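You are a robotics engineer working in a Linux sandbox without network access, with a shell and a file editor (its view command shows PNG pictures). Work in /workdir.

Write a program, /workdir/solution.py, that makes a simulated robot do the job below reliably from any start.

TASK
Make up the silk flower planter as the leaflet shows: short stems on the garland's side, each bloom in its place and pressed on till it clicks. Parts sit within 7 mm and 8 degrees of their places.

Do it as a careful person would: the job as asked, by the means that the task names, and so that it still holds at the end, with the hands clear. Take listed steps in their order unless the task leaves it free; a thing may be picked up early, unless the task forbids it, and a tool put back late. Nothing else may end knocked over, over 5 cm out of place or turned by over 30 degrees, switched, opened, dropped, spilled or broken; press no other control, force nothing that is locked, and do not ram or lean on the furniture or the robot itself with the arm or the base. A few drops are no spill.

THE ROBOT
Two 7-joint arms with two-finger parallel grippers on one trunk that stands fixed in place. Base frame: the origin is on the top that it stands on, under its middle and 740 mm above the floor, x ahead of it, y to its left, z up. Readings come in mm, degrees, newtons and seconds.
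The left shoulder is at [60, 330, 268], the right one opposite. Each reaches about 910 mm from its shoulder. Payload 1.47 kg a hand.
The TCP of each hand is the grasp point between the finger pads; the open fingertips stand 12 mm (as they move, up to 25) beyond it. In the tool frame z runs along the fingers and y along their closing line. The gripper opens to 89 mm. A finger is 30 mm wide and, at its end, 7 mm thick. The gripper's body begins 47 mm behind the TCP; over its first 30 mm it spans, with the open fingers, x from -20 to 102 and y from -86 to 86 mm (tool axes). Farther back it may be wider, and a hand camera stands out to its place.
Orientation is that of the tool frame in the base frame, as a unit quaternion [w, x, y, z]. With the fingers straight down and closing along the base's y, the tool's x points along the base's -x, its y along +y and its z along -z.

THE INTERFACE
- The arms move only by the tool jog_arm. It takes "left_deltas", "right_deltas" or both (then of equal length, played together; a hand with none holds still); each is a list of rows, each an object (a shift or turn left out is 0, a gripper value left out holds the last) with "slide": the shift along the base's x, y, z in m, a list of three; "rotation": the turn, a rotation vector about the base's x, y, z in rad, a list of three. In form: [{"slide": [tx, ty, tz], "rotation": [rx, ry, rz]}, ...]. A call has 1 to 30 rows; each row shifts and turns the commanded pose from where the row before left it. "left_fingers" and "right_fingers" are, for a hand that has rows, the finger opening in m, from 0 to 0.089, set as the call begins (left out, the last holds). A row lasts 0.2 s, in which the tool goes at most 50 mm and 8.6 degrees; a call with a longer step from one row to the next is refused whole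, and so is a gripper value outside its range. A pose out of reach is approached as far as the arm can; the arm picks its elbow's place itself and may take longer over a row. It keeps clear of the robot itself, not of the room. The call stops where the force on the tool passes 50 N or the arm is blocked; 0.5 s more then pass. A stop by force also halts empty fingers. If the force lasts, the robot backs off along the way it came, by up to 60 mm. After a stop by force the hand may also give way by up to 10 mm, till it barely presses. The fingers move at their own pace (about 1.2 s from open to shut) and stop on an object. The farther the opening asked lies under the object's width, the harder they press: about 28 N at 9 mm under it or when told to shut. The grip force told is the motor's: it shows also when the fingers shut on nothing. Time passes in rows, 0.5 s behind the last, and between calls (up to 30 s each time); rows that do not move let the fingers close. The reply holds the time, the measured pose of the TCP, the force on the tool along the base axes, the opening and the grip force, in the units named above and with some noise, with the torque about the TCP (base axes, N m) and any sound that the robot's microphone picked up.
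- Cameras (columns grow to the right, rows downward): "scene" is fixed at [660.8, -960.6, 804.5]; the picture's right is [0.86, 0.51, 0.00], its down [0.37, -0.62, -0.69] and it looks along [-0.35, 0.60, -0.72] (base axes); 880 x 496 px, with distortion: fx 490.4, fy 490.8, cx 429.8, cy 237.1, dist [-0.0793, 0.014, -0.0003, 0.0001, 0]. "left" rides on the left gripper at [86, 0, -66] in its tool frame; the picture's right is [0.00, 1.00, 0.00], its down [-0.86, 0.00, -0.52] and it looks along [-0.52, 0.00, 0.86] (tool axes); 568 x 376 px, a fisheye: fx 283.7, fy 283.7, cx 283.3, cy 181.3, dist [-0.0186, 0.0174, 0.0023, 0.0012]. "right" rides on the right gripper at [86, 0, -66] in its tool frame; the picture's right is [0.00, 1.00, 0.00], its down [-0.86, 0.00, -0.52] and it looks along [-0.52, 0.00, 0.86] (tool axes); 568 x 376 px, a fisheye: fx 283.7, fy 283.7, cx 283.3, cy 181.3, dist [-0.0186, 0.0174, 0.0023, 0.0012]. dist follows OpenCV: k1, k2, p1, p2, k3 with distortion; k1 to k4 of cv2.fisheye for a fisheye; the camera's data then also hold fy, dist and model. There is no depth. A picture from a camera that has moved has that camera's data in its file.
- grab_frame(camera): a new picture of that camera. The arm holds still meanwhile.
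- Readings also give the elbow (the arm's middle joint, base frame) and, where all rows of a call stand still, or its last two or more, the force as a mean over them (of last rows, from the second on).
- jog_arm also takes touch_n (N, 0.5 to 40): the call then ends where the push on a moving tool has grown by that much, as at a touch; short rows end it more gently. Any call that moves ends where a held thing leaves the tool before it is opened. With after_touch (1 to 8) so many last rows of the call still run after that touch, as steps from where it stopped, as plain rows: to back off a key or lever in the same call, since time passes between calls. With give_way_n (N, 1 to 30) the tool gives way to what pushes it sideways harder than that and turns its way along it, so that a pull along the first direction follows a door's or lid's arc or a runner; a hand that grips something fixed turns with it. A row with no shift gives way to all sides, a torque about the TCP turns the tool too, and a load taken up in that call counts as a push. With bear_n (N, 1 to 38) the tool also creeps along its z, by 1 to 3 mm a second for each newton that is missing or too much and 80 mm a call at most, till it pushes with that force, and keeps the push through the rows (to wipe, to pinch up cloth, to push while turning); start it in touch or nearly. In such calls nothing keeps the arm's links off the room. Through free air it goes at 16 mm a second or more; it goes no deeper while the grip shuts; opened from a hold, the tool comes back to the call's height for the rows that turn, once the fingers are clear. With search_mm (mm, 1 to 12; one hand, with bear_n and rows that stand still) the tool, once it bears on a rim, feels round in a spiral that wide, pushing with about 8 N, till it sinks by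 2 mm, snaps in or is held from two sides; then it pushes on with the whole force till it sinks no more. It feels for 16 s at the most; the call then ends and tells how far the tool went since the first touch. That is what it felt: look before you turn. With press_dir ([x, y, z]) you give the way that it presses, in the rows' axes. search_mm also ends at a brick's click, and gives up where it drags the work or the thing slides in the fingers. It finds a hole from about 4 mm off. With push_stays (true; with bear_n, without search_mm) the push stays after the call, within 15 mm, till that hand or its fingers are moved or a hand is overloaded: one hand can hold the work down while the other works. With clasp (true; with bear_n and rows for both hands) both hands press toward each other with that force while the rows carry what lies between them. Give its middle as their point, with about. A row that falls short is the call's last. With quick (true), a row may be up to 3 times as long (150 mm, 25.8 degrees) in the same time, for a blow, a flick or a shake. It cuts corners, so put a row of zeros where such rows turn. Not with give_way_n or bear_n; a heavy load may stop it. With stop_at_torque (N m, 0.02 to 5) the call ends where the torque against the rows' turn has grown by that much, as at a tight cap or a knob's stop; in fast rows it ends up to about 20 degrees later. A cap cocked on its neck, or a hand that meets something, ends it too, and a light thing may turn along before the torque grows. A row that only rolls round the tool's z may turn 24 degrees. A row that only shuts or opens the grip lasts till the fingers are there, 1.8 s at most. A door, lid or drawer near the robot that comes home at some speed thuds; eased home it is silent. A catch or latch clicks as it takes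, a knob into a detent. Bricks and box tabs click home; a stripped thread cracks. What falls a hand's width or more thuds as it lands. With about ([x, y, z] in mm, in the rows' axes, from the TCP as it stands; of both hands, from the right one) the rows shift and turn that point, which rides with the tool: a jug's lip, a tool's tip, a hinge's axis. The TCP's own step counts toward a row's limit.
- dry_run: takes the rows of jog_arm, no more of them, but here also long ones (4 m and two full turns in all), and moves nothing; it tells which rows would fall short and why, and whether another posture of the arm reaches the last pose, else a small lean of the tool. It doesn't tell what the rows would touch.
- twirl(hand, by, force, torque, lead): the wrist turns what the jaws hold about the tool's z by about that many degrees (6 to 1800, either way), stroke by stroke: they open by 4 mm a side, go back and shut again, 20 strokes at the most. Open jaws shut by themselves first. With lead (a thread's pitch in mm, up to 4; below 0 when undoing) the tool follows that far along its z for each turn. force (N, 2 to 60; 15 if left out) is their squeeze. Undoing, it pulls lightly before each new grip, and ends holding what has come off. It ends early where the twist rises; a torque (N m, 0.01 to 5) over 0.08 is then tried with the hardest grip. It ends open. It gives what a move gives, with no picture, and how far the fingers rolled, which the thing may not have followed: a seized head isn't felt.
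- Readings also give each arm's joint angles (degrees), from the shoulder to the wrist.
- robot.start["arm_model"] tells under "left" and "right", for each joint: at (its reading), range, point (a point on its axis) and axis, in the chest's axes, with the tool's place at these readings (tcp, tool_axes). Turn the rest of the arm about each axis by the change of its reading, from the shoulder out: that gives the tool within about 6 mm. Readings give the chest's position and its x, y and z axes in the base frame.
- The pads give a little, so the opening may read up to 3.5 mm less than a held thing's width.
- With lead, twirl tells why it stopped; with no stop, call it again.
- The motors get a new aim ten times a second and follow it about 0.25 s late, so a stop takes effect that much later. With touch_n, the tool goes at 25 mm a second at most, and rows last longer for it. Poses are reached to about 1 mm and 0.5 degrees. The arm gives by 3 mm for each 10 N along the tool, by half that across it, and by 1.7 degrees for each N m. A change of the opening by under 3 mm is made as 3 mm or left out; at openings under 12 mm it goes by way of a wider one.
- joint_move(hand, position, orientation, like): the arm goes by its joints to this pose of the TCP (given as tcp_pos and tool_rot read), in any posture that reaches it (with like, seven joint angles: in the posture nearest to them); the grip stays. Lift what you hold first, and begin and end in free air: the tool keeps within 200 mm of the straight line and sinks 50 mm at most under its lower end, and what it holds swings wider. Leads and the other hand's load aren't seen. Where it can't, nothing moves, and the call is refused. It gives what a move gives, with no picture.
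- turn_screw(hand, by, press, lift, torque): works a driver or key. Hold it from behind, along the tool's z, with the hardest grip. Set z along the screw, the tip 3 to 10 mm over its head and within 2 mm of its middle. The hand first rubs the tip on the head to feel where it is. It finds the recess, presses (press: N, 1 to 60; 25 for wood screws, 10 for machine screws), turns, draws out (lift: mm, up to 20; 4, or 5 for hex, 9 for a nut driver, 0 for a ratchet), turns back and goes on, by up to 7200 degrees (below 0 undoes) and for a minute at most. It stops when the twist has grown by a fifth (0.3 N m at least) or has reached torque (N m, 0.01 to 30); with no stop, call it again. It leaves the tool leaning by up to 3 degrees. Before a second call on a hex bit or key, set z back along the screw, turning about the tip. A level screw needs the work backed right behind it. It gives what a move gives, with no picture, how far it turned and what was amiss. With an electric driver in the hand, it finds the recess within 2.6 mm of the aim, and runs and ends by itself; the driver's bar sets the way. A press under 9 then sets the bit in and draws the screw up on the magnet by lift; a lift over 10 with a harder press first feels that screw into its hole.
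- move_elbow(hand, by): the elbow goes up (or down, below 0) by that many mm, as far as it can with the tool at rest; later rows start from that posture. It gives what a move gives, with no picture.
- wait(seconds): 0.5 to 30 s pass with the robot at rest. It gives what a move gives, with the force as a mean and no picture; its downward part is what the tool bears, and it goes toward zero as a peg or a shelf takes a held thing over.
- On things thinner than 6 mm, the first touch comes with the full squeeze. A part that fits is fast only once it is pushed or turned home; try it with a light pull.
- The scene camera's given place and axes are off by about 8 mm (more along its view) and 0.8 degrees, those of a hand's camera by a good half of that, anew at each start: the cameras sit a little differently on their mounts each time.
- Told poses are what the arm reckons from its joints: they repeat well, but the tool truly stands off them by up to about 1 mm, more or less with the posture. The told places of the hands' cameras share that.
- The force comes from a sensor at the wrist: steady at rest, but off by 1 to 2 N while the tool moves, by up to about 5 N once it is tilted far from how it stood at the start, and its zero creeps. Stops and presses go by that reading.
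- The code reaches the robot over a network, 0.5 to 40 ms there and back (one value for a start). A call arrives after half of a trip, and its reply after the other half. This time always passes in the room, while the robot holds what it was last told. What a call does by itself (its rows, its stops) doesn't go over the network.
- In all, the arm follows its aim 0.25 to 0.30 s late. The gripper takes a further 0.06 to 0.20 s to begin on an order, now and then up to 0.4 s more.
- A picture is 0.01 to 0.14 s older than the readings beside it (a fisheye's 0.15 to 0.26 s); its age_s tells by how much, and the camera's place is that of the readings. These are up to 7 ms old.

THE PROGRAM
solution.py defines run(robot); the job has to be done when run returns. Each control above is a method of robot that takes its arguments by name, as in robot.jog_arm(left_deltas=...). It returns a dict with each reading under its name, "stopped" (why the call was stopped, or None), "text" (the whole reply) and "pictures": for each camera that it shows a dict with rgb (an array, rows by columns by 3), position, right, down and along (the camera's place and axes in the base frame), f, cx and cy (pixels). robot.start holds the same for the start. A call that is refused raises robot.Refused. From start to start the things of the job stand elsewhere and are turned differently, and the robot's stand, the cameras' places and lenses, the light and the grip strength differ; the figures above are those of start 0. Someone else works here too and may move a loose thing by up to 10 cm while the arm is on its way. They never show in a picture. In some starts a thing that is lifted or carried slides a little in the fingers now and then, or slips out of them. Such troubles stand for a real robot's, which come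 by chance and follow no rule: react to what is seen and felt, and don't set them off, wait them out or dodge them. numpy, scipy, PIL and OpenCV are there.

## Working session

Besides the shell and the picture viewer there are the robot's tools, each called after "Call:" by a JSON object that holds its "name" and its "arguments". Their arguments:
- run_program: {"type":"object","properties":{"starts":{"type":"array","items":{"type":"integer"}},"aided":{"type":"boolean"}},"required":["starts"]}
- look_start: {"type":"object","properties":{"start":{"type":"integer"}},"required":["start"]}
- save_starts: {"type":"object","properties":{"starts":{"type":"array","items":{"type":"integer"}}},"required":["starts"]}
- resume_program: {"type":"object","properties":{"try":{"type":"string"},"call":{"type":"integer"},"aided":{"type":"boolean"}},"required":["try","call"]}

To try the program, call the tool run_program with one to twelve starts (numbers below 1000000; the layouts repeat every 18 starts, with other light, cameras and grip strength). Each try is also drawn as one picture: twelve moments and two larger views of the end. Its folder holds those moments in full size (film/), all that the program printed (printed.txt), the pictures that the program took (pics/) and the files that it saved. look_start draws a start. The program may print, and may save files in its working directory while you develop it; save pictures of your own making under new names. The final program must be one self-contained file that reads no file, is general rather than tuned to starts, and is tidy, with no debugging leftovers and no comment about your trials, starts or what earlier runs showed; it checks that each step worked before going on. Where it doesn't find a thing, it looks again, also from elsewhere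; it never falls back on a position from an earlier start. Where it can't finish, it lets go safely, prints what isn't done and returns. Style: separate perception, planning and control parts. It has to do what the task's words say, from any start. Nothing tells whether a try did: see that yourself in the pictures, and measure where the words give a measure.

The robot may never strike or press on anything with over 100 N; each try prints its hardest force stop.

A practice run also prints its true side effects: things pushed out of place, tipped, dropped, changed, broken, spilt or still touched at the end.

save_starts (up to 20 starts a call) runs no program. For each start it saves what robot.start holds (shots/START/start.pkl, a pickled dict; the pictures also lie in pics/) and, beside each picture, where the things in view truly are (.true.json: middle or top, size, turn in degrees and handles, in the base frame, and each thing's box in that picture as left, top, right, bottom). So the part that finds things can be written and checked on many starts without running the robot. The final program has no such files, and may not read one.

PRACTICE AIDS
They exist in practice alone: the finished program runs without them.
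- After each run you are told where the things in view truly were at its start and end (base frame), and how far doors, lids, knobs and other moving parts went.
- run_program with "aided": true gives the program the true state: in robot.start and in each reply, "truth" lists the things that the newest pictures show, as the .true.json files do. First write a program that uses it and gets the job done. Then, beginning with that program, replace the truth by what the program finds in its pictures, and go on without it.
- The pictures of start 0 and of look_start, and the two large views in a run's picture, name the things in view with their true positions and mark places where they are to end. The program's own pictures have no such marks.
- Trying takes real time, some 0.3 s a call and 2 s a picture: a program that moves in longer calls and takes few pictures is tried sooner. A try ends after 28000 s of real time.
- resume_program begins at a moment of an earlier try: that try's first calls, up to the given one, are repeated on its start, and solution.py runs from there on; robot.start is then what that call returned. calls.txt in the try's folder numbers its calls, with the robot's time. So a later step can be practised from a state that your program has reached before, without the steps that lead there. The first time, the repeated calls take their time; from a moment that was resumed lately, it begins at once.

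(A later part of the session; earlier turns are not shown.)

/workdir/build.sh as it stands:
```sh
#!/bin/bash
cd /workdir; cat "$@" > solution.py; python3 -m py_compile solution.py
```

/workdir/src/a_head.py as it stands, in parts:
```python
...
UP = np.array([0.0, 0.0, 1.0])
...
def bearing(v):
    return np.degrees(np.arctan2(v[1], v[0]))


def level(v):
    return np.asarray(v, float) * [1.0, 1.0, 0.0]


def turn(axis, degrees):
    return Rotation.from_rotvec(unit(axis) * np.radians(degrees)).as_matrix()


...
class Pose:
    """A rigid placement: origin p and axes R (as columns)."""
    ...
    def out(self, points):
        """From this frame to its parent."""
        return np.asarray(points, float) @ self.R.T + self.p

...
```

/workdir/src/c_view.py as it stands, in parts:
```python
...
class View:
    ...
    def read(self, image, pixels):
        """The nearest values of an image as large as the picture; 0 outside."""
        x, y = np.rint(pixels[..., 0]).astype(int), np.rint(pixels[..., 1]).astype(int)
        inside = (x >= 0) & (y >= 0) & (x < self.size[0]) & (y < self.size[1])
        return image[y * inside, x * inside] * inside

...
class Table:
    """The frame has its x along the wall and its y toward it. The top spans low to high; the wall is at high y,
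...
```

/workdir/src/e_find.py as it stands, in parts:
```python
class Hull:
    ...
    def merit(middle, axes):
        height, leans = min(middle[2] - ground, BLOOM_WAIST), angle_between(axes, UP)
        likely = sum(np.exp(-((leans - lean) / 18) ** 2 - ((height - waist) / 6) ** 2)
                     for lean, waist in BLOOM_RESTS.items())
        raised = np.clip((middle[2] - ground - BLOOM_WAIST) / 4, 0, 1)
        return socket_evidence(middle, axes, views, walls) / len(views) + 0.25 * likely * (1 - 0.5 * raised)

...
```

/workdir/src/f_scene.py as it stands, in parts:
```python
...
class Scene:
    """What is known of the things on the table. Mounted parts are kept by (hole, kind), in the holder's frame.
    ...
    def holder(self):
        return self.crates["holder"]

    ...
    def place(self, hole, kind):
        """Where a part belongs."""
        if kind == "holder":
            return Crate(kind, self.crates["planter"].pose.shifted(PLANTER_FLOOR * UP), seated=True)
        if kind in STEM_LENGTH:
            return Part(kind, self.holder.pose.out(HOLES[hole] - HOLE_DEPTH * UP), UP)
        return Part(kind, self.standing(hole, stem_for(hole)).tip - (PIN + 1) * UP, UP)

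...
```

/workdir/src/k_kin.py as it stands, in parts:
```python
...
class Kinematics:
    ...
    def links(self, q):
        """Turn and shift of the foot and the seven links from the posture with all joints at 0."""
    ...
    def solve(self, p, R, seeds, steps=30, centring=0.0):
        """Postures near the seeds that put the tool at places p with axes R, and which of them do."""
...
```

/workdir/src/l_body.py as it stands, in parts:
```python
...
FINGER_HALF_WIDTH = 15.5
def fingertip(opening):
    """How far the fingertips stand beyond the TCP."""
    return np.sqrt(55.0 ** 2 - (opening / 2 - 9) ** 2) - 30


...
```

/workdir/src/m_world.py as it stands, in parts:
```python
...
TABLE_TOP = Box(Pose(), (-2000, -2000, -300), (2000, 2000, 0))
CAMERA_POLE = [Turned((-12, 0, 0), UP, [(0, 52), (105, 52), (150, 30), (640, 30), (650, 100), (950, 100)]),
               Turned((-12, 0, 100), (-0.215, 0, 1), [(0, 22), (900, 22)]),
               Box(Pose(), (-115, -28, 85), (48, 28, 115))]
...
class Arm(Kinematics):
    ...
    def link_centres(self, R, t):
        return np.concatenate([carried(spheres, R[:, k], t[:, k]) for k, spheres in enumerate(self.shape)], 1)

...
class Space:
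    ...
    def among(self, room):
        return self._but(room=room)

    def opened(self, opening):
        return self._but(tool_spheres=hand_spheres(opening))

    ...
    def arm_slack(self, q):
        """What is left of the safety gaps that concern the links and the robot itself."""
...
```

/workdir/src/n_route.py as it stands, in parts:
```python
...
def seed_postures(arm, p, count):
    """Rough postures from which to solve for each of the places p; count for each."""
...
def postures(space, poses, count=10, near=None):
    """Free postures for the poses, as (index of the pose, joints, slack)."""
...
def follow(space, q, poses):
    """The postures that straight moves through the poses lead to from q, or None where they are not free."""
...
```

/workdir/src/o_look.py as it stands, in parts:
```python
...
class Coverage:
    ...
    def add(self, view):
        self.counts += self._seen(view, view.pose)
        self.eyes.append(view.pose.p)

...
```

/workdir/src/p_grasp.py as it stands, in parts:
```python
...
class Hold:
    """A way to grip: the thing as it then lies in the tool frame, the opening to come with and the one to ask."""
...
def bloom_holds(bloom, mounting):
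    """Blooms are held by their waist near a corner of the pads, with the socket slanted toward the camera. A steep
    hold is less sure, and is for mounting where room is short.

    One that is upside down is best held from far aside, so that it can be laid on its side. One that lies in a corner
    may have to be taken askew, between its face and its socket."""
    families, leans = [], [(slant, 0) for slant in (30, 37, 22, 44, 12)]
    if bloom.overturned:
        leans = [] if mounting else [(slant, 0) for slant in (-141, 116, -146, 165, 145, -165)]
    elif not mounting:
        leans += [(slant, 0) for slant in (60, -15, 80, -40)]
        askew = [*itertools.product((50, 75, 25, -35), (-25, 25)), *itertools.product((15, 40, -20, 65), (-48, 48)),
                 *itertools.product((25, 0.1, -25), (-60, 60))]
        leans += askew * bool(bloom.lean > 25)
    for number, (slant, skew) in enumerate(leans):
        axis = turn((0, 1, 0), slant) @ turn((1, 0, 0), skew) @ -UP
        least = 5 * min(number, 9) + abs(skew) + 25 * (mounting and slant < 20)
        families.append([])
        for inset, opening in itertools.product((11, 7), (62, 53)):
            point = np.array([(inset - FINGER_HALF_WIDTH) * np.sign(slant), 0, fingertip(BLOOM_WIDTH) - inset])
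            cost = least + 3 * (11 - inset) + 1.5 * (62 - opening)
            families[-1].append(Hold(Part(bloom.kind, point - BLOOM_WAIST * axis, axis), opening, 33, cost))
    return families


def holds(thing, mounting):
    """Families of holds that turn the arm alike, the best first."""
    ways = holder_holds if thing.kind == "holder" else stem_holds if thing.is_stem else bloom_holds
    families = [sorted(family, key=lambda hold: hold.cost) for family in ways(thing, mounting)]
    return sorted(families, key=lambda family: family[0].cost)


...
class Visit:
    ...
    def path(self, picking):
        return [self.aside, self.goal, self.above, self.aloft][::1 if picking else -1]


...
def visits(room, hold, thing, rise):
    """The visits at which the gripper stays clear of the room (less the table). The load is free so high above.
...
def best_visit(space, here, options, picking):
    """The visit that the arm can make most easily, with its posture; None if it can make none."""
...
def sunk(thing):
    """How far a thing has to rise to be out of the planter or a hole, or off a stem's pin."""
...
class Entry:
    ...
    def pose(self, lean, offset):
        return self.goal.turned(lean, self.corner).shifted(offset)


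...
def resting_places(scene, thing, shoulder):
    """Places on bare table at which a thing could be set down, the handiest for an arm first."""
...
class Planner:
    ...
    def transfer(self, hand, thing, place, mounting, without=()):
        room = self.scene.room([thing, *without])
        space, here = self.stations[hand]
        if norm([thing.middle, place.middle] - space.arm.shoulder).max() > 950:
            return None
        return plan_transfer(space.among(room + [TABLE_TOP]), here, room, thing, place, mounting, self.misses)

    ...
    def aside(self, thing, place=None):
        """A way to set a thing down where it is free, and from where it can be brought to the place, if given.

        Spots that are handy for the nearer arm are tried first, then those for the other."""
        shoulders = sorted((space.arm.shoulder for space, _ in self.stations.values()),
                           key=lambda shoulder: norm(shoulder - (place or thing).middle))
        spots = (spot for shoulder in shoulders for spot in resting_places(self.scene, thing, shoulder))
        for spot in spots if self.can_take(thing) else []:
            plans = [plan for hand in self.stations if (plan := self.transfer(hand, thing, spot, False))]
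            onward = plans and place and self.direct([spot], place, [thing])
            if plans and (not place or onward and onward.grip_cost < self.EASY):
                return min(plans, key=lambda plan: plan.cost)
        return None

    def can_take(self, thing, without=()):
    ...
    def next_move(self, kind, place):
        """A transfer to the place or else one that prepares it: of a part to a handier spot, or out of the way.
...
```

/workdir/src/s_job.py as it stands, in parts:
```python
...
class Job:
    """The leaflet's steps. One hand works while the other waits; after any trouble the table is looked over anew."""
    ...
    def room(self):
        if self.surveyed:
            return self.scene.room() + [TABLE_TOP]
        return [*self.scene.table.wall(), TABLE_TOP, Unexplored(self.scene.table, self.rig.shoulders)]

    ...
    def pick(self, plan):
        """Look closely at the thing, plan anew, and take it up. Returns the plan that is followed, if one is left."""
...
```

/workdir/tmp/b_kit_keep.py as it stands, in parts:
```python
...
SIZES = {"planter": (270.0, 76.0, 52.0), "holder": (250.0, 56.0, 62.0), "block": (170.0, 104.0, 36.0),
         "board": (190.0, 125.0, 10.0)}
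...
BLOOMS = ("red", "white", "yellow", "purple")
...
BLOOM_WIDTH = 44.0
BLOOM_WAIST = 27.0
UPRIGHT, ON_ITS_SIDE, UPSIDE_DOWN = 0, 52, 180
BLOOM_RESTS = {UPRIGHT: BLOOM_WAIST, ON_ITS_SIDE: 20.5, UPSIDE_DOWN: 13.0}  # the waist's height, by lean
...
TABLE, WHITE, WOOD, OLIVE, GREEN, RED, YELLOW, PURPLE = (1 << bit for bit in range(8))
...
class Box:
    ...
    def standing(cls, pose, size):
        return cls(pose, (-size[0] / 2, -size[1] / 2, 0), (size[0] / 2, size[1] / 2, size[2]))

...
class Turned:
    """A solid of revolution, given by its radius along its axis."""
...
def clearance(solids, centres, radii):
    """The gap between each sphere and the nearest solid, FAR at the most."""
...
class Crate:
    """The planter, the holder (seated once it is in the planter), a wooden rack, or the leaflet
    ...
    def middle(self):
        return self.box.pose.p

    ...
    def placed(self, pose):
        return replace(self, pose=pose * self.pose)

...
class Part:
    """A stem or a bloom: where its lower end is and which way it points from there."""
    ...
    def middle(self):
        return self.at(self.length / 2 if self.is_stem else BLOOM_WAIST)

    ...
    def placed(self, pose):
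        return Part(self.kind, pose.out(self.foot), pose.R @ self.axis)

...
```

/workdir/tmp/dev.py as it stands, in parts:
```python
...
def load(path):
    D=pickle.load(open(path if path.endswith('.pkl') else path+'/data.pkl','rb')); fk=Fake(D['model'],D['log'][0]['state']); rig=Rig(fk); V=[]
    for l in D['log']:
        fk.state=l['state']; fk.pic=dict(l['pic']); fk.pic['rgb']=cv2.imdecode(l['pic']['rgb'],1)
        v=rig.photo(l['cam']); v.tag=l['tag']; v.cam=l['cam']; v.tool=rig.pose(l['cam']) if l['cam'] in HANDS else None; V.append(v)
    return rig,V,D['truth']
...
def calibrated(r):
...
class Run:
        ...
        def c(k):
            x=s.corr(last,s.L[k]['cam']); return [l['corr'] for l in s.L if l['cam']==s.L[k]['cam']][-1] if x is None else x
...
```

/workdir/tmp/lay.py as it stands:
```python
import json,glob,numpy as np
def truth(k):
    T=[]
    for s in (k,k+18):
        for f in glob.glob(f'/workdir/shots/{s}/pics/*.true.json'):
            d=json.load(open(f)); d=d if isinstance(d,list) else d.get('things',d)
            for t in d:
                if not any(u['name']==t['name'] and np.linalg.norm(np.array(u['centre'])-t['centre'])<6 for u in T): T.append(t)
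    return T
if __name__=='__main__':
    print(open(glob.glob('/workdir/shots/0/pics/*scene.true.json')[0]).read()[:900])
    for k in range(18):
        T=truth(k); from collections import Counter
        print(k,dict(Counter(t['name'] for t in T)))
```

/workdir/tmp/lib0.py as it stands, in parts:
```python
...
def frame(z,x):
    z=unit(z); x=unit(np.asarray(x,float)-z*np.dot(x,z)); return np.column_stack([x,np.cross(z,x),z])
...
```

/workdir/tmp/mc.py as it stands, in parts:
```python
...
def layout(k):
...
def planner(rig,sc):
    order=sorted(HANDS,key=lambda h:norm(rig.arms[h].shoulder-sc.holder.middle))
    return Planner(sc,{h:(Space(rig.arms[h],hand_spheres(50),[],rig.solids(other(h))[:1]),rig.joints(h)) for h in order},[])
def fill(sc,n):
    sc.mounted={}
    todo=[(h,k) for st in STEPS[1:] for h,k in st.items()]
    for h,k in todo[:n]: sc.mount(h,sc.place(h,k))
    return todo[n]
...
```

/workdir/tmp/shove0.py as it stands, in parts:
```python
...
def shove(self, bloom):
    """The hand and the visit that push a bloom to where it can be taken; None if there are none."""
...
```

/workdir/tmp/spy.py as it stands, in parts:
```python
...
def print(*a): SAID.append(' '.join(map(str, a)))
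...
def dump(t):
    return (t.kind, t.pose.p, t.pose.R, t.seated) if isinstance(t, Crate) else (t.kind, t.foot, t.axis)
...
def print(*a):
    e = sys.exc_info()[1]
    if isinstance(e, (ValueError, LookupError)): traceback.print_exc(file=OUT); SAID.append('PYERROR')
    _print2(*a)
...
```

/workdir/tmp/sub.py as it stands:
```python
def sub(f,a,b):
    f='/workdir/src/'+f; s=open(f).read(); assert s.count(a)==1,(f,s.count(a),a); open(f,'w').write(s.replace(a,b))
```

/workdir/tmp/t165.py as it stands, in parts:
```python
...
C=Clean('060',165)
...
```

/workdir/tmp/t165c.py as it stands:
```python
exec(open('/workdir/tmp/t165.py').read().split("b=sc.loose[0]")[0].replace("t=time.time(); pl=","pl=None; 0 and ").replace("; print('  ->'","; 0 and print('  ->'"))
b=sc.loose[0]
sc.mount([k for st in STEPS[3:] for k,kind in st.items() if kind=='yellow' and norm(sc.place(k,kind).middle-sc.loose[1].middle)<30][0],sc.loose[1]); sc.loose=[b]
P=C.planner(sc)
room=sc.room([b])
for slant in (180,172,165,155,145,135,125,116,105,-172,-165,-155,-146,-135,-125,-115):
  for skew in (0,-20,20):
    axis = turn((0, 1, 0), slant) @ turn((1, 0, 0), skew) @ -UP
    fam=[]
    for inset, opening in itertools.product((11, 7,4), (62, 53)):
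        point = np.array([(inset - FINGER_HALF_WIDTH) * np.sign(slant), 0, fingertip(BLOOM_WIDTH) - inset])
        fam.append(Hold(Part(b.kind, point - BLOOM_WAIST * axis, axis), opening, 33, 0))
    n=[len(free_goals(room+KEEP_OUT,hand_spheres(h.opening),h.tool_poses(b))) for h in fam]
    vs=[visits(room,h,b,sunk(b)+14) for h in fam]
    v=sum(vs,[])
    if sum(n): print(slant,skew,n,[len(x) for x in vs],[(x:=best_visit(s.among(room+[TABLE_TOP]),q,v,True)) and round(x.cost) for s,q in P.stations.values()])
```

```bash
cd /workdir && cat > tmp/mc4.py <<'EOF'
exec(open('/workdir/tmp/mc.py').read().split("if __name__=='__main__':\n    which")[0])
part=int(sys.argv[1]); L={}; out={}
bad=[c for c in pickle.load(open('/workdir/tmp/mc_bloom.pkl','rb')) if not c[-1]]
for i,(k,n,kind,foot,axis,ok) in enumerate(bad):
    if i%2!=part: continue
    if k not in L: L[k]=layout(k)
    rig,sc,T=L[k]; fill(sc,n); p=Part(kind,foot,axis); sc.loose=[p]; P=planner(rig,sc); t=time.time(); room=sc.room([p])
    if p.overturned: leans=[(s,0) for s in (-130,-141,-146,-155,-165,116,130,145,155)]
    else:
        leans=[(s,0) for s in (30,44,12,60,-15,80,-40,-65,100)]
        if p.lean>25: leans+=[*itertools.product((50, 75, 25, -35,0.1), (-25, 25)), *itertools.product((15, 40, -20, 65), (-48, 48)),*itertools.product((25, 0.1, -25), (-60, 60))]
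    good=[]
    for slant,skew in leans:
        ax = turn((0, 1, 0), slant) @ turn((1, 0, 0), skew) @ -UP
        for x,inset in ((-8.5,7),(0,7),(0,5),(8.5,7),(-4,5),(5,4.5)):
            point=np.array([x*np.sign(slant),0,fingertip(BLOOM_WIDTH)-inset])
            h=Hold(Part(kind,point-BLOOM_WAIST*ax,ax),53,33,0); v=visits(room,h,p,sunk(p)+14)
            if v and any(best_visit(s.among(room+[TABLE_TOP]),q,v,True) for s,q in P.stations.values()): good.append((slant,skew,x,inset))
    out[i]=good
    print(i,k,p.middle.round(),round(p.lean),len(good),good[:7],round(time.time()-t),flush=True)
    pickle.dump(out,open(f'/workdir/tmp/mc4_{part}.pkl','wb'))
EOF
export OMP_NUM_THREADS=1 OPENBLAS_NUM_THREADS=1; (timeout 560 python tmp/mc4.py 0 > tmp/mc4_0.txt 2>&1 &); timeout 560 python tmp/mc4.py 1 > tmp/mc4_1.txt 2>&1; sleep 15; cat tmp/mc4_?.txt | sort -n | cut -c1-190
```

```text
0 0 [ 224. -429.   20.] 52 13 [(30, 0, 8.5, 7), (30, 0, 5, 4.5), (12, 0, 0, 7), (12, 0, 0, 5), (12, 0, -4, 5), (12, 0, 5, 4.5), (-15, 0, 0, 5)] 9
1 1 [ 307. -316.   13.] 180 0 [] 3
2 1 [ 267. -276.   13.] 180 5 [(-165, 0, 0, 7), (-165, 0, 0, 5), (-165, 0, 8.5, 7), (-165, 0, -4, 5), (-165, 0, 5, 4.5)] 3
3 1 [ 191. -194.   13.] 180 0 [] 0
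4 1 [ 271. -280.   20.] 52 0 [] 4
5 1 [ 376. -215.   13.] 180 9 [(-141, 0, -4, 5), (-146, 0, 0, 5), (-146, 0, -4, 5), (-155, 0, 0, 7), (-155, 0, 0, 5), (-155, 0, -4, 5), (-155, 0, 5, 4.5)] 2
6 2 [ 153. -334.   27.] 0 0 [] 0
7 3 [427. 264.  13.] 180 11 [(-141, 0, -4, 5), (-146, 0, 0, 5), (-146, 0, -4, 5), (-155, 0, 0, 7), (-155, 0, 0, 5), (-155, 0, -4, 5), (-155, 0, 5, 4.5)] 3
8 3 [14. 70. 20.] 52 1 [(-20, 48, 8.5, 7)] 3
9 3 [-104.   53.   13.] 180 3 [(-155, 0, 5, 4.5), (116, 0, -8.5, 7), (145, 0, -4, 5)] 12
10 4 [346. 170.  13.] 180 16 [(-141, 0, -4, 5), (-146, 0, 0, 5), (-146, 0, -4, 5), (-155, 0, 0, 7), (-155, 0, 0, 5), (-155, 0, -4, 5), (-155, 0, 5, 4.5)] 4
11 4 [252. 247.  20.] 52 4 [(-35, 25, 8.5, 7), (65, -48, 5, 4.5), (-25, 60, 8.5, 7), (-25, 60, 5, 4.5)] 3
12 4 [55. 28. 13.] 180 0 [] 3
13 5 [ 46. 248.  13.] 180 1 [(-155, 0, 5, 4.5)] 1
14 5 [123. 379.  20.] 52 0 [] 1
15 5 [132. 269.  13.] 180 0 [] 4
16 5 [318. 164.  13.] 180 10 [(-141, 0, -4, 5), (-146, 0, 0, 5), (-146, 0, -4, 5), (-155, 0, 0, 7), (-155, 0, 0, 5), (-155, 0, -4, 5), (-155, 0, 5, 4.5)] 2
17 6 [ 491. -397.   13.] 180 10 [(-141, 0, -4, 5), (-146, 0, 0, 5), (-155, 0, 0, 7), (-155, 0, 0, 5), (-155, 0, 5, 4.5), (-165, 0, 0, 7), (-165, 0, 0, 5)] 1
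18 7 [146. 259.  13.] 180 14 [(-141, 0, -4, 5), (-146, 0, 0, 5), (-146, 0, -4, 5), (-155, 0, -8.5, 7), (-155, 0, 0, 7), (-155, 0, 0, 5), (-155, 0, -4, 5)] 8
19 7 [371. 215.  13.] 180 9 [(-141, 0, -4, 5), (-146, 0, 0, 5), (-146, 0, -4, 5), (-155, 0, 0, 7), (-155, 0, 0, 5), (-155, 0, -4, 5), (-155, 0, 5, 4.5)] 2
20 7 [139. 309.  20.] 52 0 [] 1
21 7 [221. 164.  13.] 180 13 [(-146, 0, 0, 5), (-146, 0, -4, 5), (-155, 0, 0, 7), (-155, 0, 0, 5), (-155, 0, -4, 5), (-155, 0, 5, 4.5), (-165, 0, 0, 7)] 3
22 7 [47. 41. 27.] 0 0 [] 1
23 8 [ 193. -200.   27.] 0 13 [(30, 0, 8.5, 7), (30, 0, 5, 4.5), (12, 0, 0, 7), (12, 0, 0, 5), (12, 0, 8.5, 7), (12, 0, -4, 5), (12, 0, 5, 4.5)] 2
24 9 [ 142. -317.   20.] 52 0 [] 1
25 9 [ 329. -377.   20.] 52 22 [(25, -25, 8.5, 7), (-35, -25, 8.5, 7), (-35, 25, 8.5, 7), (-35, 25, 5, 4.5), (0.1, -25, 0, 5), (0.1, -25, -4, 5), (0.1, -25, 5, 4.5)] 4
26 10 [282. 299.  13.] 180 3 [(-165, 0, 0, 5), (-165, 0, 8.5, 7), (-165, 0, 5, 4.5)] 3
27 10 [ 72. -24.  20.] 52 29 [(12, 0, 0, 5), (12, 0, -4, 5), (12, 0, 5, 4.5), (-15, 0, 0, 5), (-15, 0, 8.5, 7), (-15, 0, -4, 5), (-15, 0, 5, 4.5)] 19
28 10 [239. 252.  13.] 180 2 [(-165, 0, 8.5, 7), (-165, 0, 5, 4.5)] 1
29 11 [ 110. -399.   27.] 0 0 [] 1
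30 11 [ 468. -283.   13.] 180 11 [(-141, 0, -4, 5), (-146, 0, 0, 5), (-146, 0, -4, 5), (-155, 0, 0, 7), (-155, 0, 0, 5), (-155, 0, -4, 5), (-155, 0, 5, 4.5)] 3
31 12 [ 51. 244.  20.] 52 0 [] 1
32 12 [104. 252.  20.] 52 0 [] 4
33 12 [ 24. 257.  13.] 180 0 [] 1
34 12 [139. 263.  20.] 52 6 [(-20, 48, 0, 7), (-20, 48, 0, 5), (-20, 48, 8.5, 7), (-20, 48, 5, 4.5), (-25, 60, 0, 5), (-25, 60, 5, 4.5)] 7
35 12 [247. 248.  13.] 180 4 [(-165, 0, 0, 7), (-165, 0, 0, 5), (-165, 0, 8.5, 7), (-165, 0, 5, 4.5)] 2
36 13 [ 304. -149.   20.] 52 0 [] 1
37 14 [ 463. -299.   13.] 180 13 [(-141, 0, -4, 5), (-146, 0, 0, 5), (-146, 0, -4, 5), (-155, 0, 0, 7), (-155, 0, 0, 5), (-155, 0, 5, 4.5), (-165, 0, 0, 7)] 2
38 14 [ 480. -314.   13.] 180 13 [(-141, 0, -4, 5), (-146, 0, 0, 5), (-146, 0, -4, 5), (-155, 0, 0, 7), (-155, 0, 0, 5), (-155, 0, -4, 5), (-155, 0, 5, 4.5)] 3
39 14 [ 265. -263.   20.] 52 5 [(44, 0, 0, 5), (44, 0, 8.5, 7), (44, 0, 5, 4.5), (-35, 25, 8.5, 7), (-35, 25, 5, 4.5)] 3
40 14 [ 279. -280.   27.] 0 0 [] 3
41 15 [61.  9. 13.] 180 0 [] 3
42 15 [225. 240.  13.] 180 0 [] 2
43 15 [327. 160.  13.] 180 16 [(-141, 0, -4, 5), (-146, 0, 0, 5), (-146, 0, -4, 5), (-155, 0, 0, 7), (-155, 0, 0, 5), (-155, 0, -4, 5), (-155, 0, 5, 4.5)] 4
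44 15 [52. 50. 13.] 180 1 [(-155, 0, 5, 4.5)] 10
45 15 [372. 210.  20.] 52 12 [(25, -25, 8.5, 7), (25, -25, 5, 4.5), (-35, 25, 8.5, 7), (-35, 25, 5, 4.5), (0.1, -25, 0, 5), (0.1, -25, -4, 5), (0.1, 25, 0, 5)] 4
46 16 [220. 234.  13.] 180 0 [] 1
47 16 [134. 293.  13.] 180 0 [] 0
48 16 [382. 226.  20.] 52 24 [(30, 0, 8.5, 7), (12, 0, 0, 5), (12, 0, -4, 5), (12, 0, 5, 4.5), (-15, 0, 0, 5), (-15, 0, 8.5, 7), (-15, 0, -4, 5)] 4
49 16 [216. 230.  20.] 52 6 [(40, -48, 0, 7), (40, -48, 0, 5), (40, -48, 8.5, 7), (40, -48, 5, 4.5), (65, -48, 8.5, 7), (65, -48, 5, 4.5)] 4
```

```bash
cd /workdir && python - <<'EOF'
exec(open('/workdir/tmp/sub.py').read())
sub('p_grasp.py','''    may have to be taken askew, between its face and its socket."""''','''    may have to be taken askew, between its face and its socket, or else by the very ends of the pads."""''')
sub('p_grasp.py','(-141, 116, -146, 165, 145, -165)]','(-141, 116, -146, -155, 145, -165)]')
sub('p_grasp.py','''    for number, (slant, skew) in enumerate(leans):
''','''    grips = [(inset - FINGER_HALF_WIDTH, inset, opening) for inset in (11, 7) for opening in (62, 53)]
    grips += [(-1, 5, 53), (5, 4.5, 53)] * (not mounting)
    for number, (slant, skew) in enumerate(leans):
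''')
sub('p_grasp.py','''        for inset, opening in itertools.product((11, 7), (62, 53)):
            point = np.array([(inset - FINGER_HALF_WIDTH) * np.sign(slant), 0, fingertip(BLOOM_WIDTH) - inset])
            cost = least + 3 * (11 - inset) + 1.5 * (62 - opening)
''','''        for across, inset, opening in grips:
            point = np.array([across * np.sign(slant), 0, fingertip(BLOOM_WIDTH) - inset])
            cost = least + 3 * (11 - inset) + 20 * max(7 - inset, 0) + 1.5 * (62 - opening)
''')
EOF
cat > tmp/mc5.py <<'EOF'
exec(open('/workdir/tmp/mc.py').read().split("if __name__=='__main__':\n    which")[0])
part=int(sys.argv[1]); L={}; out={}
bad=[c for c in pickle.load(open('/workdir/tmp/mc_bloom.pkl','rb')) if not c[-1]]
for i,(k,n,kind,foot,axis,ok) in enumerate(bad):
    if i%2!=part: continue
    if k not in L: L[k]=layout(k)
    rig,sc,T=L[k]; hole,_=fill(sc,n); p=Part(kind,foot,axis); sc.loose=[p]; P=planner(rig,sc); t=time.time()
    import builtins
    shown_=shown; shown=lambda views,pts,*a,**k: np.full((3,)+pts.shape[:-1],TABLE,np.uint8)
    pl=P.next_move(kind,sc.place(hole,kind)); shown=shown_
    print(i,k,p.middle.round(),round(p.lean),pl and (pl.hand,pl.mounting,round(pl.hold.cost),round(pl.pick.cost),round(pl.place.lean)),round(time.time()-t),flush=True)
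EOF
export OMP_NUM_THREADS=1 OPENBLAS_NUM_THREADS=1; (timeout 560 python tmp/mc5.py 0 > tmp/mc5_0.txt 2>&1 &); timeout 560 python tmp/mc5.py 1 > tmp/mc5_1.txt 2>&1; sleep 10; cat tmp/mc5_?.txt | sort -n | cut -c1-190
```

```text
0 0 [ 224. -429.   20.] 52 ('right', False, 123, 67, 0) 7
1 1 [ 307. -316.   13.] 180 None 6
2 1 [ 267. -276.   13.] 180 ('left', False, 108, 26, 180) 63
3 1 [ 191. -194.   13.] 180 None 1
4 1 [ 271. -280.   20.] 52 None 5
5 1 [ 376. -215.   13.] 180 ('right', False, 82, 41, 52) 12
6 2 [ 153. -334.   27.] 0 None 1
7 3 [427. 264.  13.] 180 ('left', False, 82, 38, 52) 12
8 3 [14. 70. 20.] 52 None 7
9 3 [-104.   53.   13.] 180 None 8
10 4 [346. 170.  13.] 180 ('right', False, 82, 43, 52) 12
11 4 [252. 247.  20.] 52 ('right', False, 176, 97, 52) 26
12 4 [55. 28. 13.] 180 None 5
13 5 [ 46. 248.  13.] 180 ('right', False, 98, 55, 180) 30
14 5 [123. 379.  20.] 52 None 2
15 5 [132. 269.  13.] 180 None 3
16 5 [318. 164.  13.] 180 ('right', False, 82, 49, 52) 17
17 6 [ 491. -397.   13.] 180 ('right', False, 82, 57, 52) 4
18 7 [146. 259.  13.] 180 ('right', False, 82, 35, 52) 5
19 7 [371. 215.  13.] 180 ('right', False, 82, 40, 52) 5
20 7 [139. 309.  20.] 52 None 2
21 7 [221. 164.  13.] 180 ('right', False, 82, 63, 52) 8
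22 7 [47. 41. 27.] 0 ('right', True, 22, 47, 0) 4
23 8 [ 193. -200.   27.] 0 ('right', True, 10, 126, 0) 2
24 9 [ 142. -317.   20.] 52 None 2
25 9 [ 329. -377.   20.] 52 ('right', False, 153, 99, 0) 8
26 10 [282. 299.  13.] 180 ('right', False, 108, 29, 180) 84
27 10 [ 72. -24.  20.] 52 ('left', False, 103, 38, 0) 14
28 10 [239. 252.  13.] 180 ('right', False, 108, 96, 180) 36
29 11 [ 110. -399.   27.] 0 ('right', True, 17, 25, 0) 3
30 11 [ 468. -283.   13.] 180 ('right', False, 82, 43, 52) 10
31 12 [ 51. 244.  20.] 52 None 2
32 12 [104. 252.  20.] 52 None 10
33 12 [ 24. 257.  13.] 180 None 3
34 12 [139. 263.  20.] 52 ('right', False, 164, 38, 52) 22
35 12 [247. 248.  13.] 180 ('right', False, 108, 36, 180) 54
36 13 [ 304. -149.   20.] 52 None 2
37 14 [ 463. -299.   13.] 180 ('right', False, 82, 52, 52) 35
39 14 [ 265. -263.   20.] 52 ('left', False, 88, 63, 0) 7
41 15 [61.  9. 13.] 180 None 5
43 15 [327. 160.  13.] 180 ('right', False, 82, 39, 52) 6
45 15 [372. 210.  20.] 52 ('left', False, 153, 44, 0) 6
47 16 [134. 293.  13.] 180 None 0
49 16 [216. 230.  20.] 52 ('right', False, 176, 52, 52) 31
```

```bash
cd /workdir && tail -7 tmp/mc5_0.txt && cat > tmp/t165d.py <<'EOF'
exec(open('/workdir/tmp/t165c.py').read().split("for slant in (180")[0])
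print('can_take',P.can_take(b))
for fam in holds(b,False):
    vs=[visits(room,h,b,sunk(b)+14) for h in fam]; v=sum(vs,[])
    print(round(np.degrees(np.arctan2(-fam[0].load.axis[0],-fam[0].load.axis[2]))),[len(x) for x in vs],[(x:=best_visit(s.among(room+[TABLE_TOP]),q,v,True)) and round(x.cost) for s,q in P.stations.values()],sorted({round(bearing(x.goal.R[:,2])) for x in v}))
    if v:
        s,q=P.stations['right']; s=s.among(room+[TABLE_TOP]).opened(53); arm=s.arm
        poses=[x.goal for x in v]; p,R=np.array([a.p for a in poses]),np.array([a.R for a in poses]); seeds=seed_postures(arm,p,30); idx=np.repeat(np.arange(len(poses)),30)
        qq,ok=arm.solve(p[idx],R[idx],seeds,steps=24,centring=0.25); 
        if ok.any():
            sl=s.arm_slack(qq[ok]); j=np.argmax(sl); qb=qq[ok][j]; Rr,t=arm.links(qb[None]); links=arm.link_centres(Rr,t); mv=arm.link_of>=2
            print('   right: solved',ok.sum(),'best slack',sl.max().round(),qb.round(),'room',clearance(s.room,links[:,mv],arm.link_radii[mv]).min().round(),'shunned',clearance(s.shunned,links[:,mv],arm.link_radii[mv]).min().round())
EOF
export OMP_NUM_THREADS=1 OPENBLAS_NUM_THREADS=1; timeout 500 python tmp/t165d.py
```

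```text
26 10 [282. 299.  13.] 180 ('right', False, 108, 29, 180) 84
28 10 [239. 252.  13.] 180 ('right', False, 108, 96, 180) 36
30 11 [ 468. -283.   13.] 180 ('right', False, 82, 43, 52) 10
32 12 [104. 252.  20.] 52 None 10
34 12 [139. 263.  20.] 52 ('right', False, 164, 38, 52) 22
36 13 [ 304. -149.   20.] 52 None 2
38 14 [ 480. -314.   13.] 180 ('right', False, 82, 42, 52) 8
70
[-1145.29  -254.68] [287.9  584.42]
[] 10 [('yellow', array([172.39, 299.78,  12.04]), 180), ('yellow', array([415.8 , 360.82, 167.81]), 0)]
can_take False
-141 [0, 0, 0, 0, 0, 0] [None, None] []
116 [0, 0, 0, 0, 0, 0] [None, None] []
-146 [0, 0, 0, 0, 0, 0] [None, None] []
-155 [0, 2, 0, 2, 5, 0] [None, None] [-173, -165, -158, -150, 180]
   right: solved 226 best slack -14.0 [ 78.  73. -17.  35.  32.  93.  36.] room 9.0 shunned 45.0
145 [0, 2, 0, 2, 0, 0] [None, None] [-173, 172]
   right: solved 80 best slack -44.0 [  75.   65.  -13.   53.   42.   86. -132.] room -22.0 shunned 45.0
-165 [4, 3, 0, 3, 6, 8] [None, None] [-173, -165, -158, -150, 112, 120, 172, 180]
   right: solved 551 best slack 3.0 [ 84.  40.  -7.  98.  27.  34. 117.] room 28.0 shunned 45.0
```

```bash
cd /workdir && sleep 100; tail -5 tmp/mc5_0.txt; pgrep -af mc5; grep -n "def study_bloom" -A42 src/e_find.py
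```

```text
30 11 [ 468. -283.   13.] 180 ('right', False, 82, 43, 52) 10
32 12 [104. 252.  20.] 52 None 10
34 12 [139. 263.  20.] 52 ('right', False, 164, 38, 52) 22
36 13 [ 304. -149.   20.] 52 None 2
38 14 [ 480. -314.   13.] 180 ('right', False, 82, 42, 52) 8
9010 timeout 560 python tmp/mc5.py 0
162:def study_bloom(bloom, views, walls, ground):
163-    """The bloom with its lean, which its socket and its height give away, and the share of its outline that is seen.
164-
165-    It most likely rests on the ground, but may also lie on something else."""
166-    def merit(middle, axes):
167-        height, leans = min(middle[2] - ground, BLOOM_WAIST), angle_between(axes, UP)
168-        likely = sum(np.exp(-((leans - lean) / 18) ** 2 - ((height - waist) / 6) ** 2)
169-                     for lean, waist in BLOOM_RESTS.items())
170-        raised = np.clip((middle[2] - ground - BLOOM_WAIST) / 4, 0, 1)
171-        return socket_evidence(middle, axes, views, walls) / len(views) + 0.25 * likely * (1 - 0.5 * raised)
172-
173-    middle = fit(bloom, views, walls, SHIFT_ONLY, reaches=(16, 12, 8, 5, 3))[0].middle
174-    standing, lying = (level(middle) + (ground + BLOOM_RESTS[lean]) * UP for lean in (UPRIGHT, ON_ITS_SIDE))
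175-    standing, _ = fit(Part(bloom.kind, standing - BLOOM_WAIST * UP, UP), views, walls, SLIDE_ONLY, reaches=(12, 8))
176-    starts = [(standing.middle, UP, SLIDE_ONLY), (middle, UP, SHIFT_ONLY), (middle, -UP, SHIFT_ONLY)]
177-    for at, leans, doubt in ((middle, range(12, 170, 12), (5, 5, 5, 8, 8, 8)),
178-                             (lying, [ON_ITS_SIDE], (5, 5, 0.5, 1, 1, 12))):
179-        slanted = np.array([turn(heading(yaw), lean) @ UP for lean in leans for yaw in range(0, 360, 12)])
180-        starts.append((at, slanted[np.argmax(merit(at, slanted))], doubt))
181-    fits = [fit(Part(bloom.kind, at - BLOOM_WAIST * axis, axis), views, walls, doubt, reaches=(5, 3, 2))
182-            for at, axis, doubt in starts]
183-    fits = fits[:3] + [(seen, share) for seen, share in fits[3:] if 9 < seen.lean < 165]
184-    return max(fits, key=lambda found: found[1] + 0.4 * merit(found[0].middle, found[0].axis[None])[0])
185-
186-
187-def study_holder(holder, views, walls=()):
188-    """The holder on whichever side it lies, which its outline and its holes tell; and the share of that outline."""
189-    options = []
190-    for roll in (0, 90, 180, 270):
191-        seen, share = fit(holder.rolled(roll), views, walls, reaches=(6, 4, 2))
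192-        sights = [view.pose.p - seen.middle for view in views]
193-        facing = sum(norm(sight) < 500 and angle_between(sight, seen.pose.R[:, 2]) < 56 for sight in sights)
194-        placed, count = fit_holes(seen, views, doubt=(2, 2, 2, 1, 1, 1))
195-        options.append((share + 0.3 * (count - 1.5 * facing) / (4 * facing + 2) + 0.03 * (roll == 0), placed, share))
196-    return max(options, key=lambda option: option[0])[1:]
197-
198-
199-def tumbled_holder(views, table):
200-    """The holder however it lies, sought along the space that shows its colour; None if it isn't seen."""
201-    points = kept = Hull(views, table, [], []).points(OLIVE)
202-    for radius in (150, 80, 55, 45):
203-        if len(kept) < 4000:
204-            return None
```

```bash
cd /workdir && pkill -f mc5.py; cat > tmp/mc6.py <<'EOF'
exec(open('/workdir/tmp/mc.py').read().split("if __name__=='__main__':\n    which")[0])
bad=[c for c in pickle.load(open('/workdir/tmp/mc_bloom.pkl','rb')) if not c[-1]]
k,n,kind,foot,axis,ok=bad[int(sys.argv[1])]
rig,sc,T=layout(k); hole,_=fill(sc,n); p=Part(kind,foot,axis); sc.loose=[p]; P=planner(rig,sc); t=time.time()
shown=lambda views,pts,*a,**k: np.full((3,)+pts.shape[:-1],TABLE,np.uint8)
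room=sc.room([p])
print([P.can_take(p) for _ in range(4)],time.time()-t)
for fam in holds(p,False):
    vs=[visits(room,h,p,sunk(p)+14) for h in fam]
    print(round(np.degrees(np.arctan2(-fam[0].load.axis[0],-fam[0].load.axis[2]))),[len(x) for x in vs],[[(x:=best_visit(s.among(room+[TABLE_TOP]),q,v,True)) and round(x.cost) for v in vs] for s,q in P.stations.values()])
spots=resting_places(sc,p,rig.shoulders[1])
for sp in spots[:3]:
    t=time.time(); print(sp.middle,[(x:=P.transfer(h,p,sp,False)) and round(x.cost) for h in P.stations],round(time.time()-t))
EOF
export OMP_NUM_THREADS=1 OPENBLAS_NUM_THREADS=1; timeout 500 python tmp/mc6.py 40
```

```text
[True, True, True, False] 3.2404842376708984
30 [3, 4, 3, 5, 3, 1] [[None, None, None, None, None, None], [None, None, None, None, None, None]]
37 [3, 4, 3, 5, 3, 1] [[None, None, None, None, None, None], [None, None, None, None, None, None]]
22 [3, 4, 4, 5, 3, 1] [[None, None, None, None, None, None], [None, None, None, None, 68, 131]]
44 [3, 4, 3, 5, 3, 2] [[None, None, None, None, None, None], [None, None, None, None, None, None]]
12 [0, 0, 0, 0, 0, 0] [[None, None, None, None, None, None], [None, None, None, None, None, None]]
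60 [0, 0, 0, 0, 0, 0] [[None, None, None, None, None, None], [None, None, None, None, None, None]]
-15 [0, 0, 0, 0, 0, 0] [[None, None, None, None, None, None], [None, None, None, None, None, None]]
80 [0, 0, 0, 0, 0, 0] [[None, None, None, None, None, None], [None, None, None, None, None, None]]
-40 [3, 4, 3, 5, 4, 0] [[None, None, None, None, None, None], [None, None, None, None, None, None]]
[ 443.65 -628.94   27.  ] [None, None] 2
[ 539.11 -278.92   27.  ] [None, None] 5
[ 475.47 -215.28   27.  ] [None, None] 6
```

```bash
cd /workdir && python - <<'EOF'
exec(open('/workdir/tmp/sub.py').read())
sub('p_grasp.py','''    grips = [(inset - FINGER_HALF_WIDTH, inset, opening) for inset in (11, 7) for opening in (62, 53)]
    grips += [(-1, 5, 53), (5, 4.5, 53)] * (not mounting)
    for number, (slant, skew) in enumerate(leans):
''','''    corner = [(inset - FINGER_HALF_WIDTH, inset, opening) for inset in (11, 7) for opening in (62, 53)]
    ends = [(-4, 5, 53), (0, 5, 53), (5, 4.5, 53)]
    for (number, (slant, skew)), grips in itertools.product(enumerate(leans), [corner] + [ends] * (not mounting)):
''')
sub('e_find.py','''    return max(fits, key=lambda found: found[1] + 0.4 * merit(found[0].middle, found[0].axis[None])[0])
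''','''    seen, share = max(fits, key=lambda found: found[1] + 0.4 * merit(found[0].middle, found[0].axis[None])[0])
    return seen.placed(Pose(max(ground + BLOOM_RESTS[UPSIDE_DOWN] - seen.middle[2], 0) * UP)), share
''')
EOF
export OMP_NUM_THREADS=1 OPENBLAS_NUM_THREADS=1; (timeout 500 python tmp/mc6.py 40 > tmp/mc6.txt 2>&1 &); timeout 500 python tmp/t165d.py; sleep 20; tail -4 tmp/mc6.txt
```

```text
70
[-1145.29  -254.68] [287.9  584.42]
[] 10 [('yellow', array([172.39, 299.78,  13.  ]), 180), ('yellow', array([415.8 , 360.82, 167.81]), 0)]
can_take False
-141 [0, 0, 0, 0] [None, None] []
116 [0, 0, 0, 0] [None, None] []
-146 [0, 0, 0, 0] [None, None] []
-155 [3, 2, 0, 2] [None, None] [-173, -165, 180]
   right: solved 170 best slack -28.0 [ 88.  65. -32.  56.  49.  85.  40.] room -6.0 shunned 36.0
145 [0, 2, 0, 2] [None, None] [-173, 172]
   right: solved 87 best slack -43.0 [  76.   65.  -16.   53.   44.   86. -132.] room -21.0 shunned 45.0
-165 [4, 3, 0, 3] [None, None] [-173, -165, 172, 180]
   right: solved 244 best slack -8.0 [ 95.  55. -30.  72.  42.  69.  48.] room 14.0 shunned 16.0
-141 [0, 0, 0] [None, None] []
116 [0, 0, 0] [None, None] []
-146 [1, 4, 0] [None, None] [-173, -165, -158, -150]
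   right: solved 77 best slack -43.0 [ 81.  68. -28.  50.  54.  90.  45.] room -21.0 shunned 45.0
-155 [4, 6, 7] [26, None] [-173, -165, -158, -150, -143, 105, 112, 180]
   right: solved 353 best slack -1.0 [ 75.  36.   5. 109.  34.  14. 122.] room 24.0 shunned 45.0
145 [4, 0, 0] [None, None] [-173, -165, 172, 180]
   right: solved 78 best slack -38.0 [  55.   62.   24.   64.   12.   71. -116.] room -16.0 shunned 45.0
-165 [4, 6, 8] [None, None] [-173, -165, -158, -150, 112, 120, 172, 180]
   right: solved 417 best slack 3.0 [ 92.  41. -17.  97.  37.  37. 111.] room 34.0 shunned 30.0
-40 [5, 3, 0] [[None, None, None], [None, None, None]]
[ 411.83 -597.12   27.  ] [None, None] 6
[ 539.11 -278.92   27.  ] [None, 163] 11
[ 316.37 -438.02   27.  ] [None, None] 11
```

```bash
cd /workdir && cat > tmp/mkres2.py <<'EOF'
exec(open('/workdir/tmp/t165c.py').read().split("for slant in (180")[0])
L=lambda d:(d.kind,d.pose.p.tolist(),d.pose.R.tolist(),d.seated) if isinstance(d,Crate) else (d.kind,d.foot.tolist(),d.axis.tolist(),False)
t=sc.table
print(sorted(sc.mounted),sc.holder.pose.p,bearing(sc.holder.pose.R[:,0]),[(k,sc.standing(*k).middle) for k in sc.mounted if k[1] in BLOOMS])
open('/workdir/tmp/res.py','w').write(f'''
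MODEL={C.start['arm_model']!r}
_job_init=Job.__init__
def _seeded(self, robot):
    robot.start = dict(robot.start, arm_model=MODEL); robot.start.setdefault('chest position', {list(C.start['chest position'])!r})
    _job_init(self, robot); rig=self.rig
    und=lambda d: Crate(d[0],Pose(d[1],d[2]),d[3]) if d[0] in SIZES or d[0]=='leaflet' else Part(d[0],np.array(d[1]),np.array(d[2]))
    feet=[Turned(level(a.shoulder),UP,[(0,75),(300,75)]) for a in rig.arms.values()]
    sc=self.scene=Scene(Table(Pose({t.frame.p.tolist()},{t.frame.R.tolist()}),np.array({t.low.tolist()}),np.array({t.high.tolist()}),10.),CAMERA_POLE+feet)
    sc.crates={{c[0]:und(c) for c in {[L(c) for c in sc.crates.values()]!r}}}; sc.loose=[und(c) for c in {[L(c) for c in sc.loose]!r}]
    sc.mounted={{k:und(p) for k,p in { {k:L(p) for k,p in sc.mounted.items()}!r}.items()}}; sc.garland_known=True
    rig.cameras['left'].correction=np.array({C.rig.cameras['left'].correction.tolist()})
    self.calibrated.add('left'); self.refined.add('left'); self.hand='left'
Job.__init__=_seeded
_choose=Job.choose
def _c(self,step):
    hole,p=_choose(self,step); print('plan',p.hand,p.thing.kind,p.thing.middle.round(),round(p.thing.lean),'mounting',p.mounting,'hold',round(p.hold.cost),p.hold.load.axis.round(2),'pick',round(p.pick.cost),'to',p.place.middle.round(),round(p.place.lean),self.rig.state['time_s']); return hole,p
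Job.choose=_c
''')
EOF
export OMP_NUM_THREADS=1 OPENBLAS_NUM_THREADS=1; python tmp/mkres2.py && grep -n "class Table" -A12 src/*.py | head -30 && ./build.sh src/*.py tmp/res.py
```

```text
70
[-1145.29  -254.68] [287.9  584.42]
[] 10 [('yellow', array([172.39, 299.78,  13.  ]), 180), ('yellow', array([415.8 , 360.82, 167.81]), 0)]
[(0, 'short'), (0, 'yellow'), (1, 'long'), (1, 'red'), (2, 'purple'), (2, 'short'), (3, 'long'), (3, 'white'), (4, 'short'), (5, 'long'), (5, 'red')] [352. 277.   8.] -136.0 [((1, 'red'), array([408.43, 309.25, 221.  ])), ((3, 'white'), array([348.01, 250.9 , 221.  ])), ((5, 'red'), array([287.58, 192.55, 221.  ])), ((2, 'purple'), array([355.99, 303.1 , 166.  ])), ((0, 'yellow'), array([415.8 , 360.82, 167.81]))]
src/c_view.py:159:class Table:
src/c_view.py-160-    """The frame has its x along the wall and its y toward it. The top spans low to high; the wall is at high y,
src/c_view.py-161-    or nearer by the doubt."""
src/c_view.py-162-    frame: Pose
src/c_view.py-163-    low: np.ndarray
src/c_view.py-164-    high: np.ndarray
src/c_view.py-165-    doubt: float
src/c_view.py-166-
src/c_view.py-167-    def holds(self, points, margin=0.0):
src/c_view.py-168-        local = self.frame.into(points)[..., :2]
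src/c_view.py-169-        return np.all((local > self.low + margin) & (local < self.high - margin), -1)
src/c_view.py-170-
src/c_view.py-171-    def wall(self):
```

Call:
{"name": "resume_program", "arguments": {"try": "060_start165", "call": 601}}

```text
start 165: the program ran to its end; ended at 1985 s after 566 calls; force stops 0; side effects: none; picture: runs/062_start165/film.png
truly, at the start (base frame, mm): garland planter middle [352.0, 277.0, 26.0], turned -136.0 degrees; stem holder middle [417.0, 191.0, 31.0], turned -135.0 degrees; short stem middle [723.0, 430.0, 12.0], turned -51.0 degrees; long stem middle [734.0, 297.0, 8.0], turned -93.0 degrees; short stem middle [577.0, 343.0, 12.0], turned -163.0 degrees; long stem middle [381.0, 486.0, 11.0], turned -19.0 degrees; short stem middle [447.0, 540.0, 12.0], turned 22.0 degrees; long stem middle [259.0, 384.0, 11.0], turned 8.0 degrees; silk bloom middle [169.0, 182.0, 20.0], turned -69.0 degrees; silk bloom middle [272.0, -26.0, 20.0], turned 175.0 degrees; silk bloom middle [301.0, 65.0, 20.0], turned -59.0 degrees; silk bloom middle [42.0, 109.0, 20.0], turned -81.0 degrees; silk bloom middle [462.0, 115.0, 20.0], turned 135.0 degrees; silk bloom middle [183.0, -90.0, 20.0], turned 159.0 degrees; planter leaflet middle [598.0, 35.0, 133.0], turned -137.0 degrees; bloom board middle [166.0, 67.0, 12.0], turned -135.0 degrees
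truly, at the end (base frame, mm): garland planter middle [352.0, 277.0, 26.0], turned -136.0 degrees; stem holder middle [351.0, 277.0, 39.0], turned -136.0 degrees; short stem middle [294.0, 240.0, 87.0], turned -99.0 degrees; long stem middle [289.0, 196.0, 115.0], turned 82.0 degrees; short stem middle [415.0, 357.0, 87.0], turned -99.0 degrees; long stem middle [404.0, 311.0, 115.0], turned 171.0 degrees; short stem middle [356.0, 298.0, 87.0], turned -79.0 degrees; long stem middle [343.0, 255.0, 114.0], turned 144.0 degrees; silk bloom middle [173.0, 300.0, 20.0], turned 67.0 degrees; silk bloom middle [291.0, 190.0, 215.0], turned -147.0 degrees; silk bloom middle [356.0, 302.0, 160.0], turned 76.0 degrees; silk bloom middle [345.0, 254.0, 215.0], turned -81.0 degrees; silk bloom middle [415.0, 361.0, 160.0], turned -163.0 degrees; silk bloom middle [409.0, 313.0, 215.0], turned -131.0 degrees
Trouble: no way is found to bring the yellow bloom to its place.
Trouble: no way is found to bring the yellow bloom to its place.
Trouble: no way is found to bring the yellow bloom to its place.
Trouble: no way is found to bring the yellow bloom to its place.
Trouble: no way is found to bring the yellow bloom to its place.
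Trouble: no way is found to bring the yellow bloom to its place.
Trouble: no way is found to bring the yellow bloom to its place.
Trouble: no way is found to bring the yellow bloom to its place.
Trouble: no way is found to bring the yellow bloom to its place.
Trouble: no way is found to bring the yellow bloom to its place.
Trouble: no way is found to bring the yellow bloom to its place.
Trouble: no way is found to bring the yellow bloom to its place.
Trouble: no way is found to bring the yellow bloom to its place.
Trouble: no way is found to bring the yellow bloom to its place.
Trouble: no way is found to bring the yellow bloom to its place.
Not done: yellow.
```

```bash
cd /workdir && cat > tmp/t165e.py <<'EOF'
exec(open('/workdir/tmp/t165c.py').read().split("for slant in (180")[0])
print([P.can_take(b) for _ in range(10)])
for fam in holds(b,False):
  for h in fam:
    v=visits(room,h,b,sunk(b)+14)
    if not v: continue
    for hand,(s,q0) in P.stations.items():
        s=s.among(room+[TABLE_TOP]).opened(h.opening)
        idx,q,sl=postures(s,[x.aside for x in v],150)
        good=[(round(bearing(v[i].goal.R[:,2])),qq.round(),round(x)) for i,qq,x in list(zip(idx,q,sl))[:150] if follow(s,qq,v[i].path(True)[1:]) is not None]
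        if len(q): print(round(np.degrees(np.arctan2(-h.load.axis[0],-h.load.axis[2]))),round(h.cost),hand,'asides',len(q),'good',len(good),good[:2])
exec(open('/workdir/tmp/shove0.py').read())
t=time.time(); r=P.shove(b); print(r and (r[0],round(r[1].cost),(r[1].above.p-r[1].goal.p).round(),r[1].goal.R[:,2]),round(time.time()-t))
EOF
export OMP_NUM_THREADS=1 OPENBLAS_NUM_THREADS=1; timeout 560 python tmp/t165e.py
```

```text
70
[-1145.29  -254.68] [287.9  584.42]
[] 10 [('yellow', array([172.39, 299.78,  13.  ]), 180), ('yellow', array([415.8 , 360.82, 167.81]), 0)]
[False, False, False, False, False, False, False, False, False, False]
-155 15 left asides 396 good 0 []
-155 15 right asides 369 good 0 []
-155 27 left asides 273 good 0 []
-155 27 right asides 228 good 0 []
-155 40 left asides 262 good 0 []
-155 40 right asides 237 good 0 []
-165 25 right asides 460 good 0 []
-165 37 left asides 1 good 0 []
-165 37 right asides 340 good 0 []
-165 50 right asides 358 good 0 []
-146 82 left asides 135 good 0 []
-146 82 left asides 547 good 0 []
-146 82 right asides 55 good 0 []
-155 86 left asides 394 good 0 []
-155 86 right asides 235 good 0 []
-155 86 left asides 539 good 0 []
-155 86 right asides 236 good 0 []
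-155 98 left asides 793 good 0 []
-155 98 right asides 223 good 0 []
145 92 left asides 69 good 0 []
-165 96 left asides 1 good 0 []
-165 96 right asides 482 good 0 []
-165 96 left asides 6 good 0 []
-165 96 right asides 597 good 0 []
-165 108 left asides 4 good 0 []
-165 108 right asides 645 good 0 []
('left', 143, array([30., 52.,  0.]), array([ 0.  ,  0.87, -0.5 ])) 1
```

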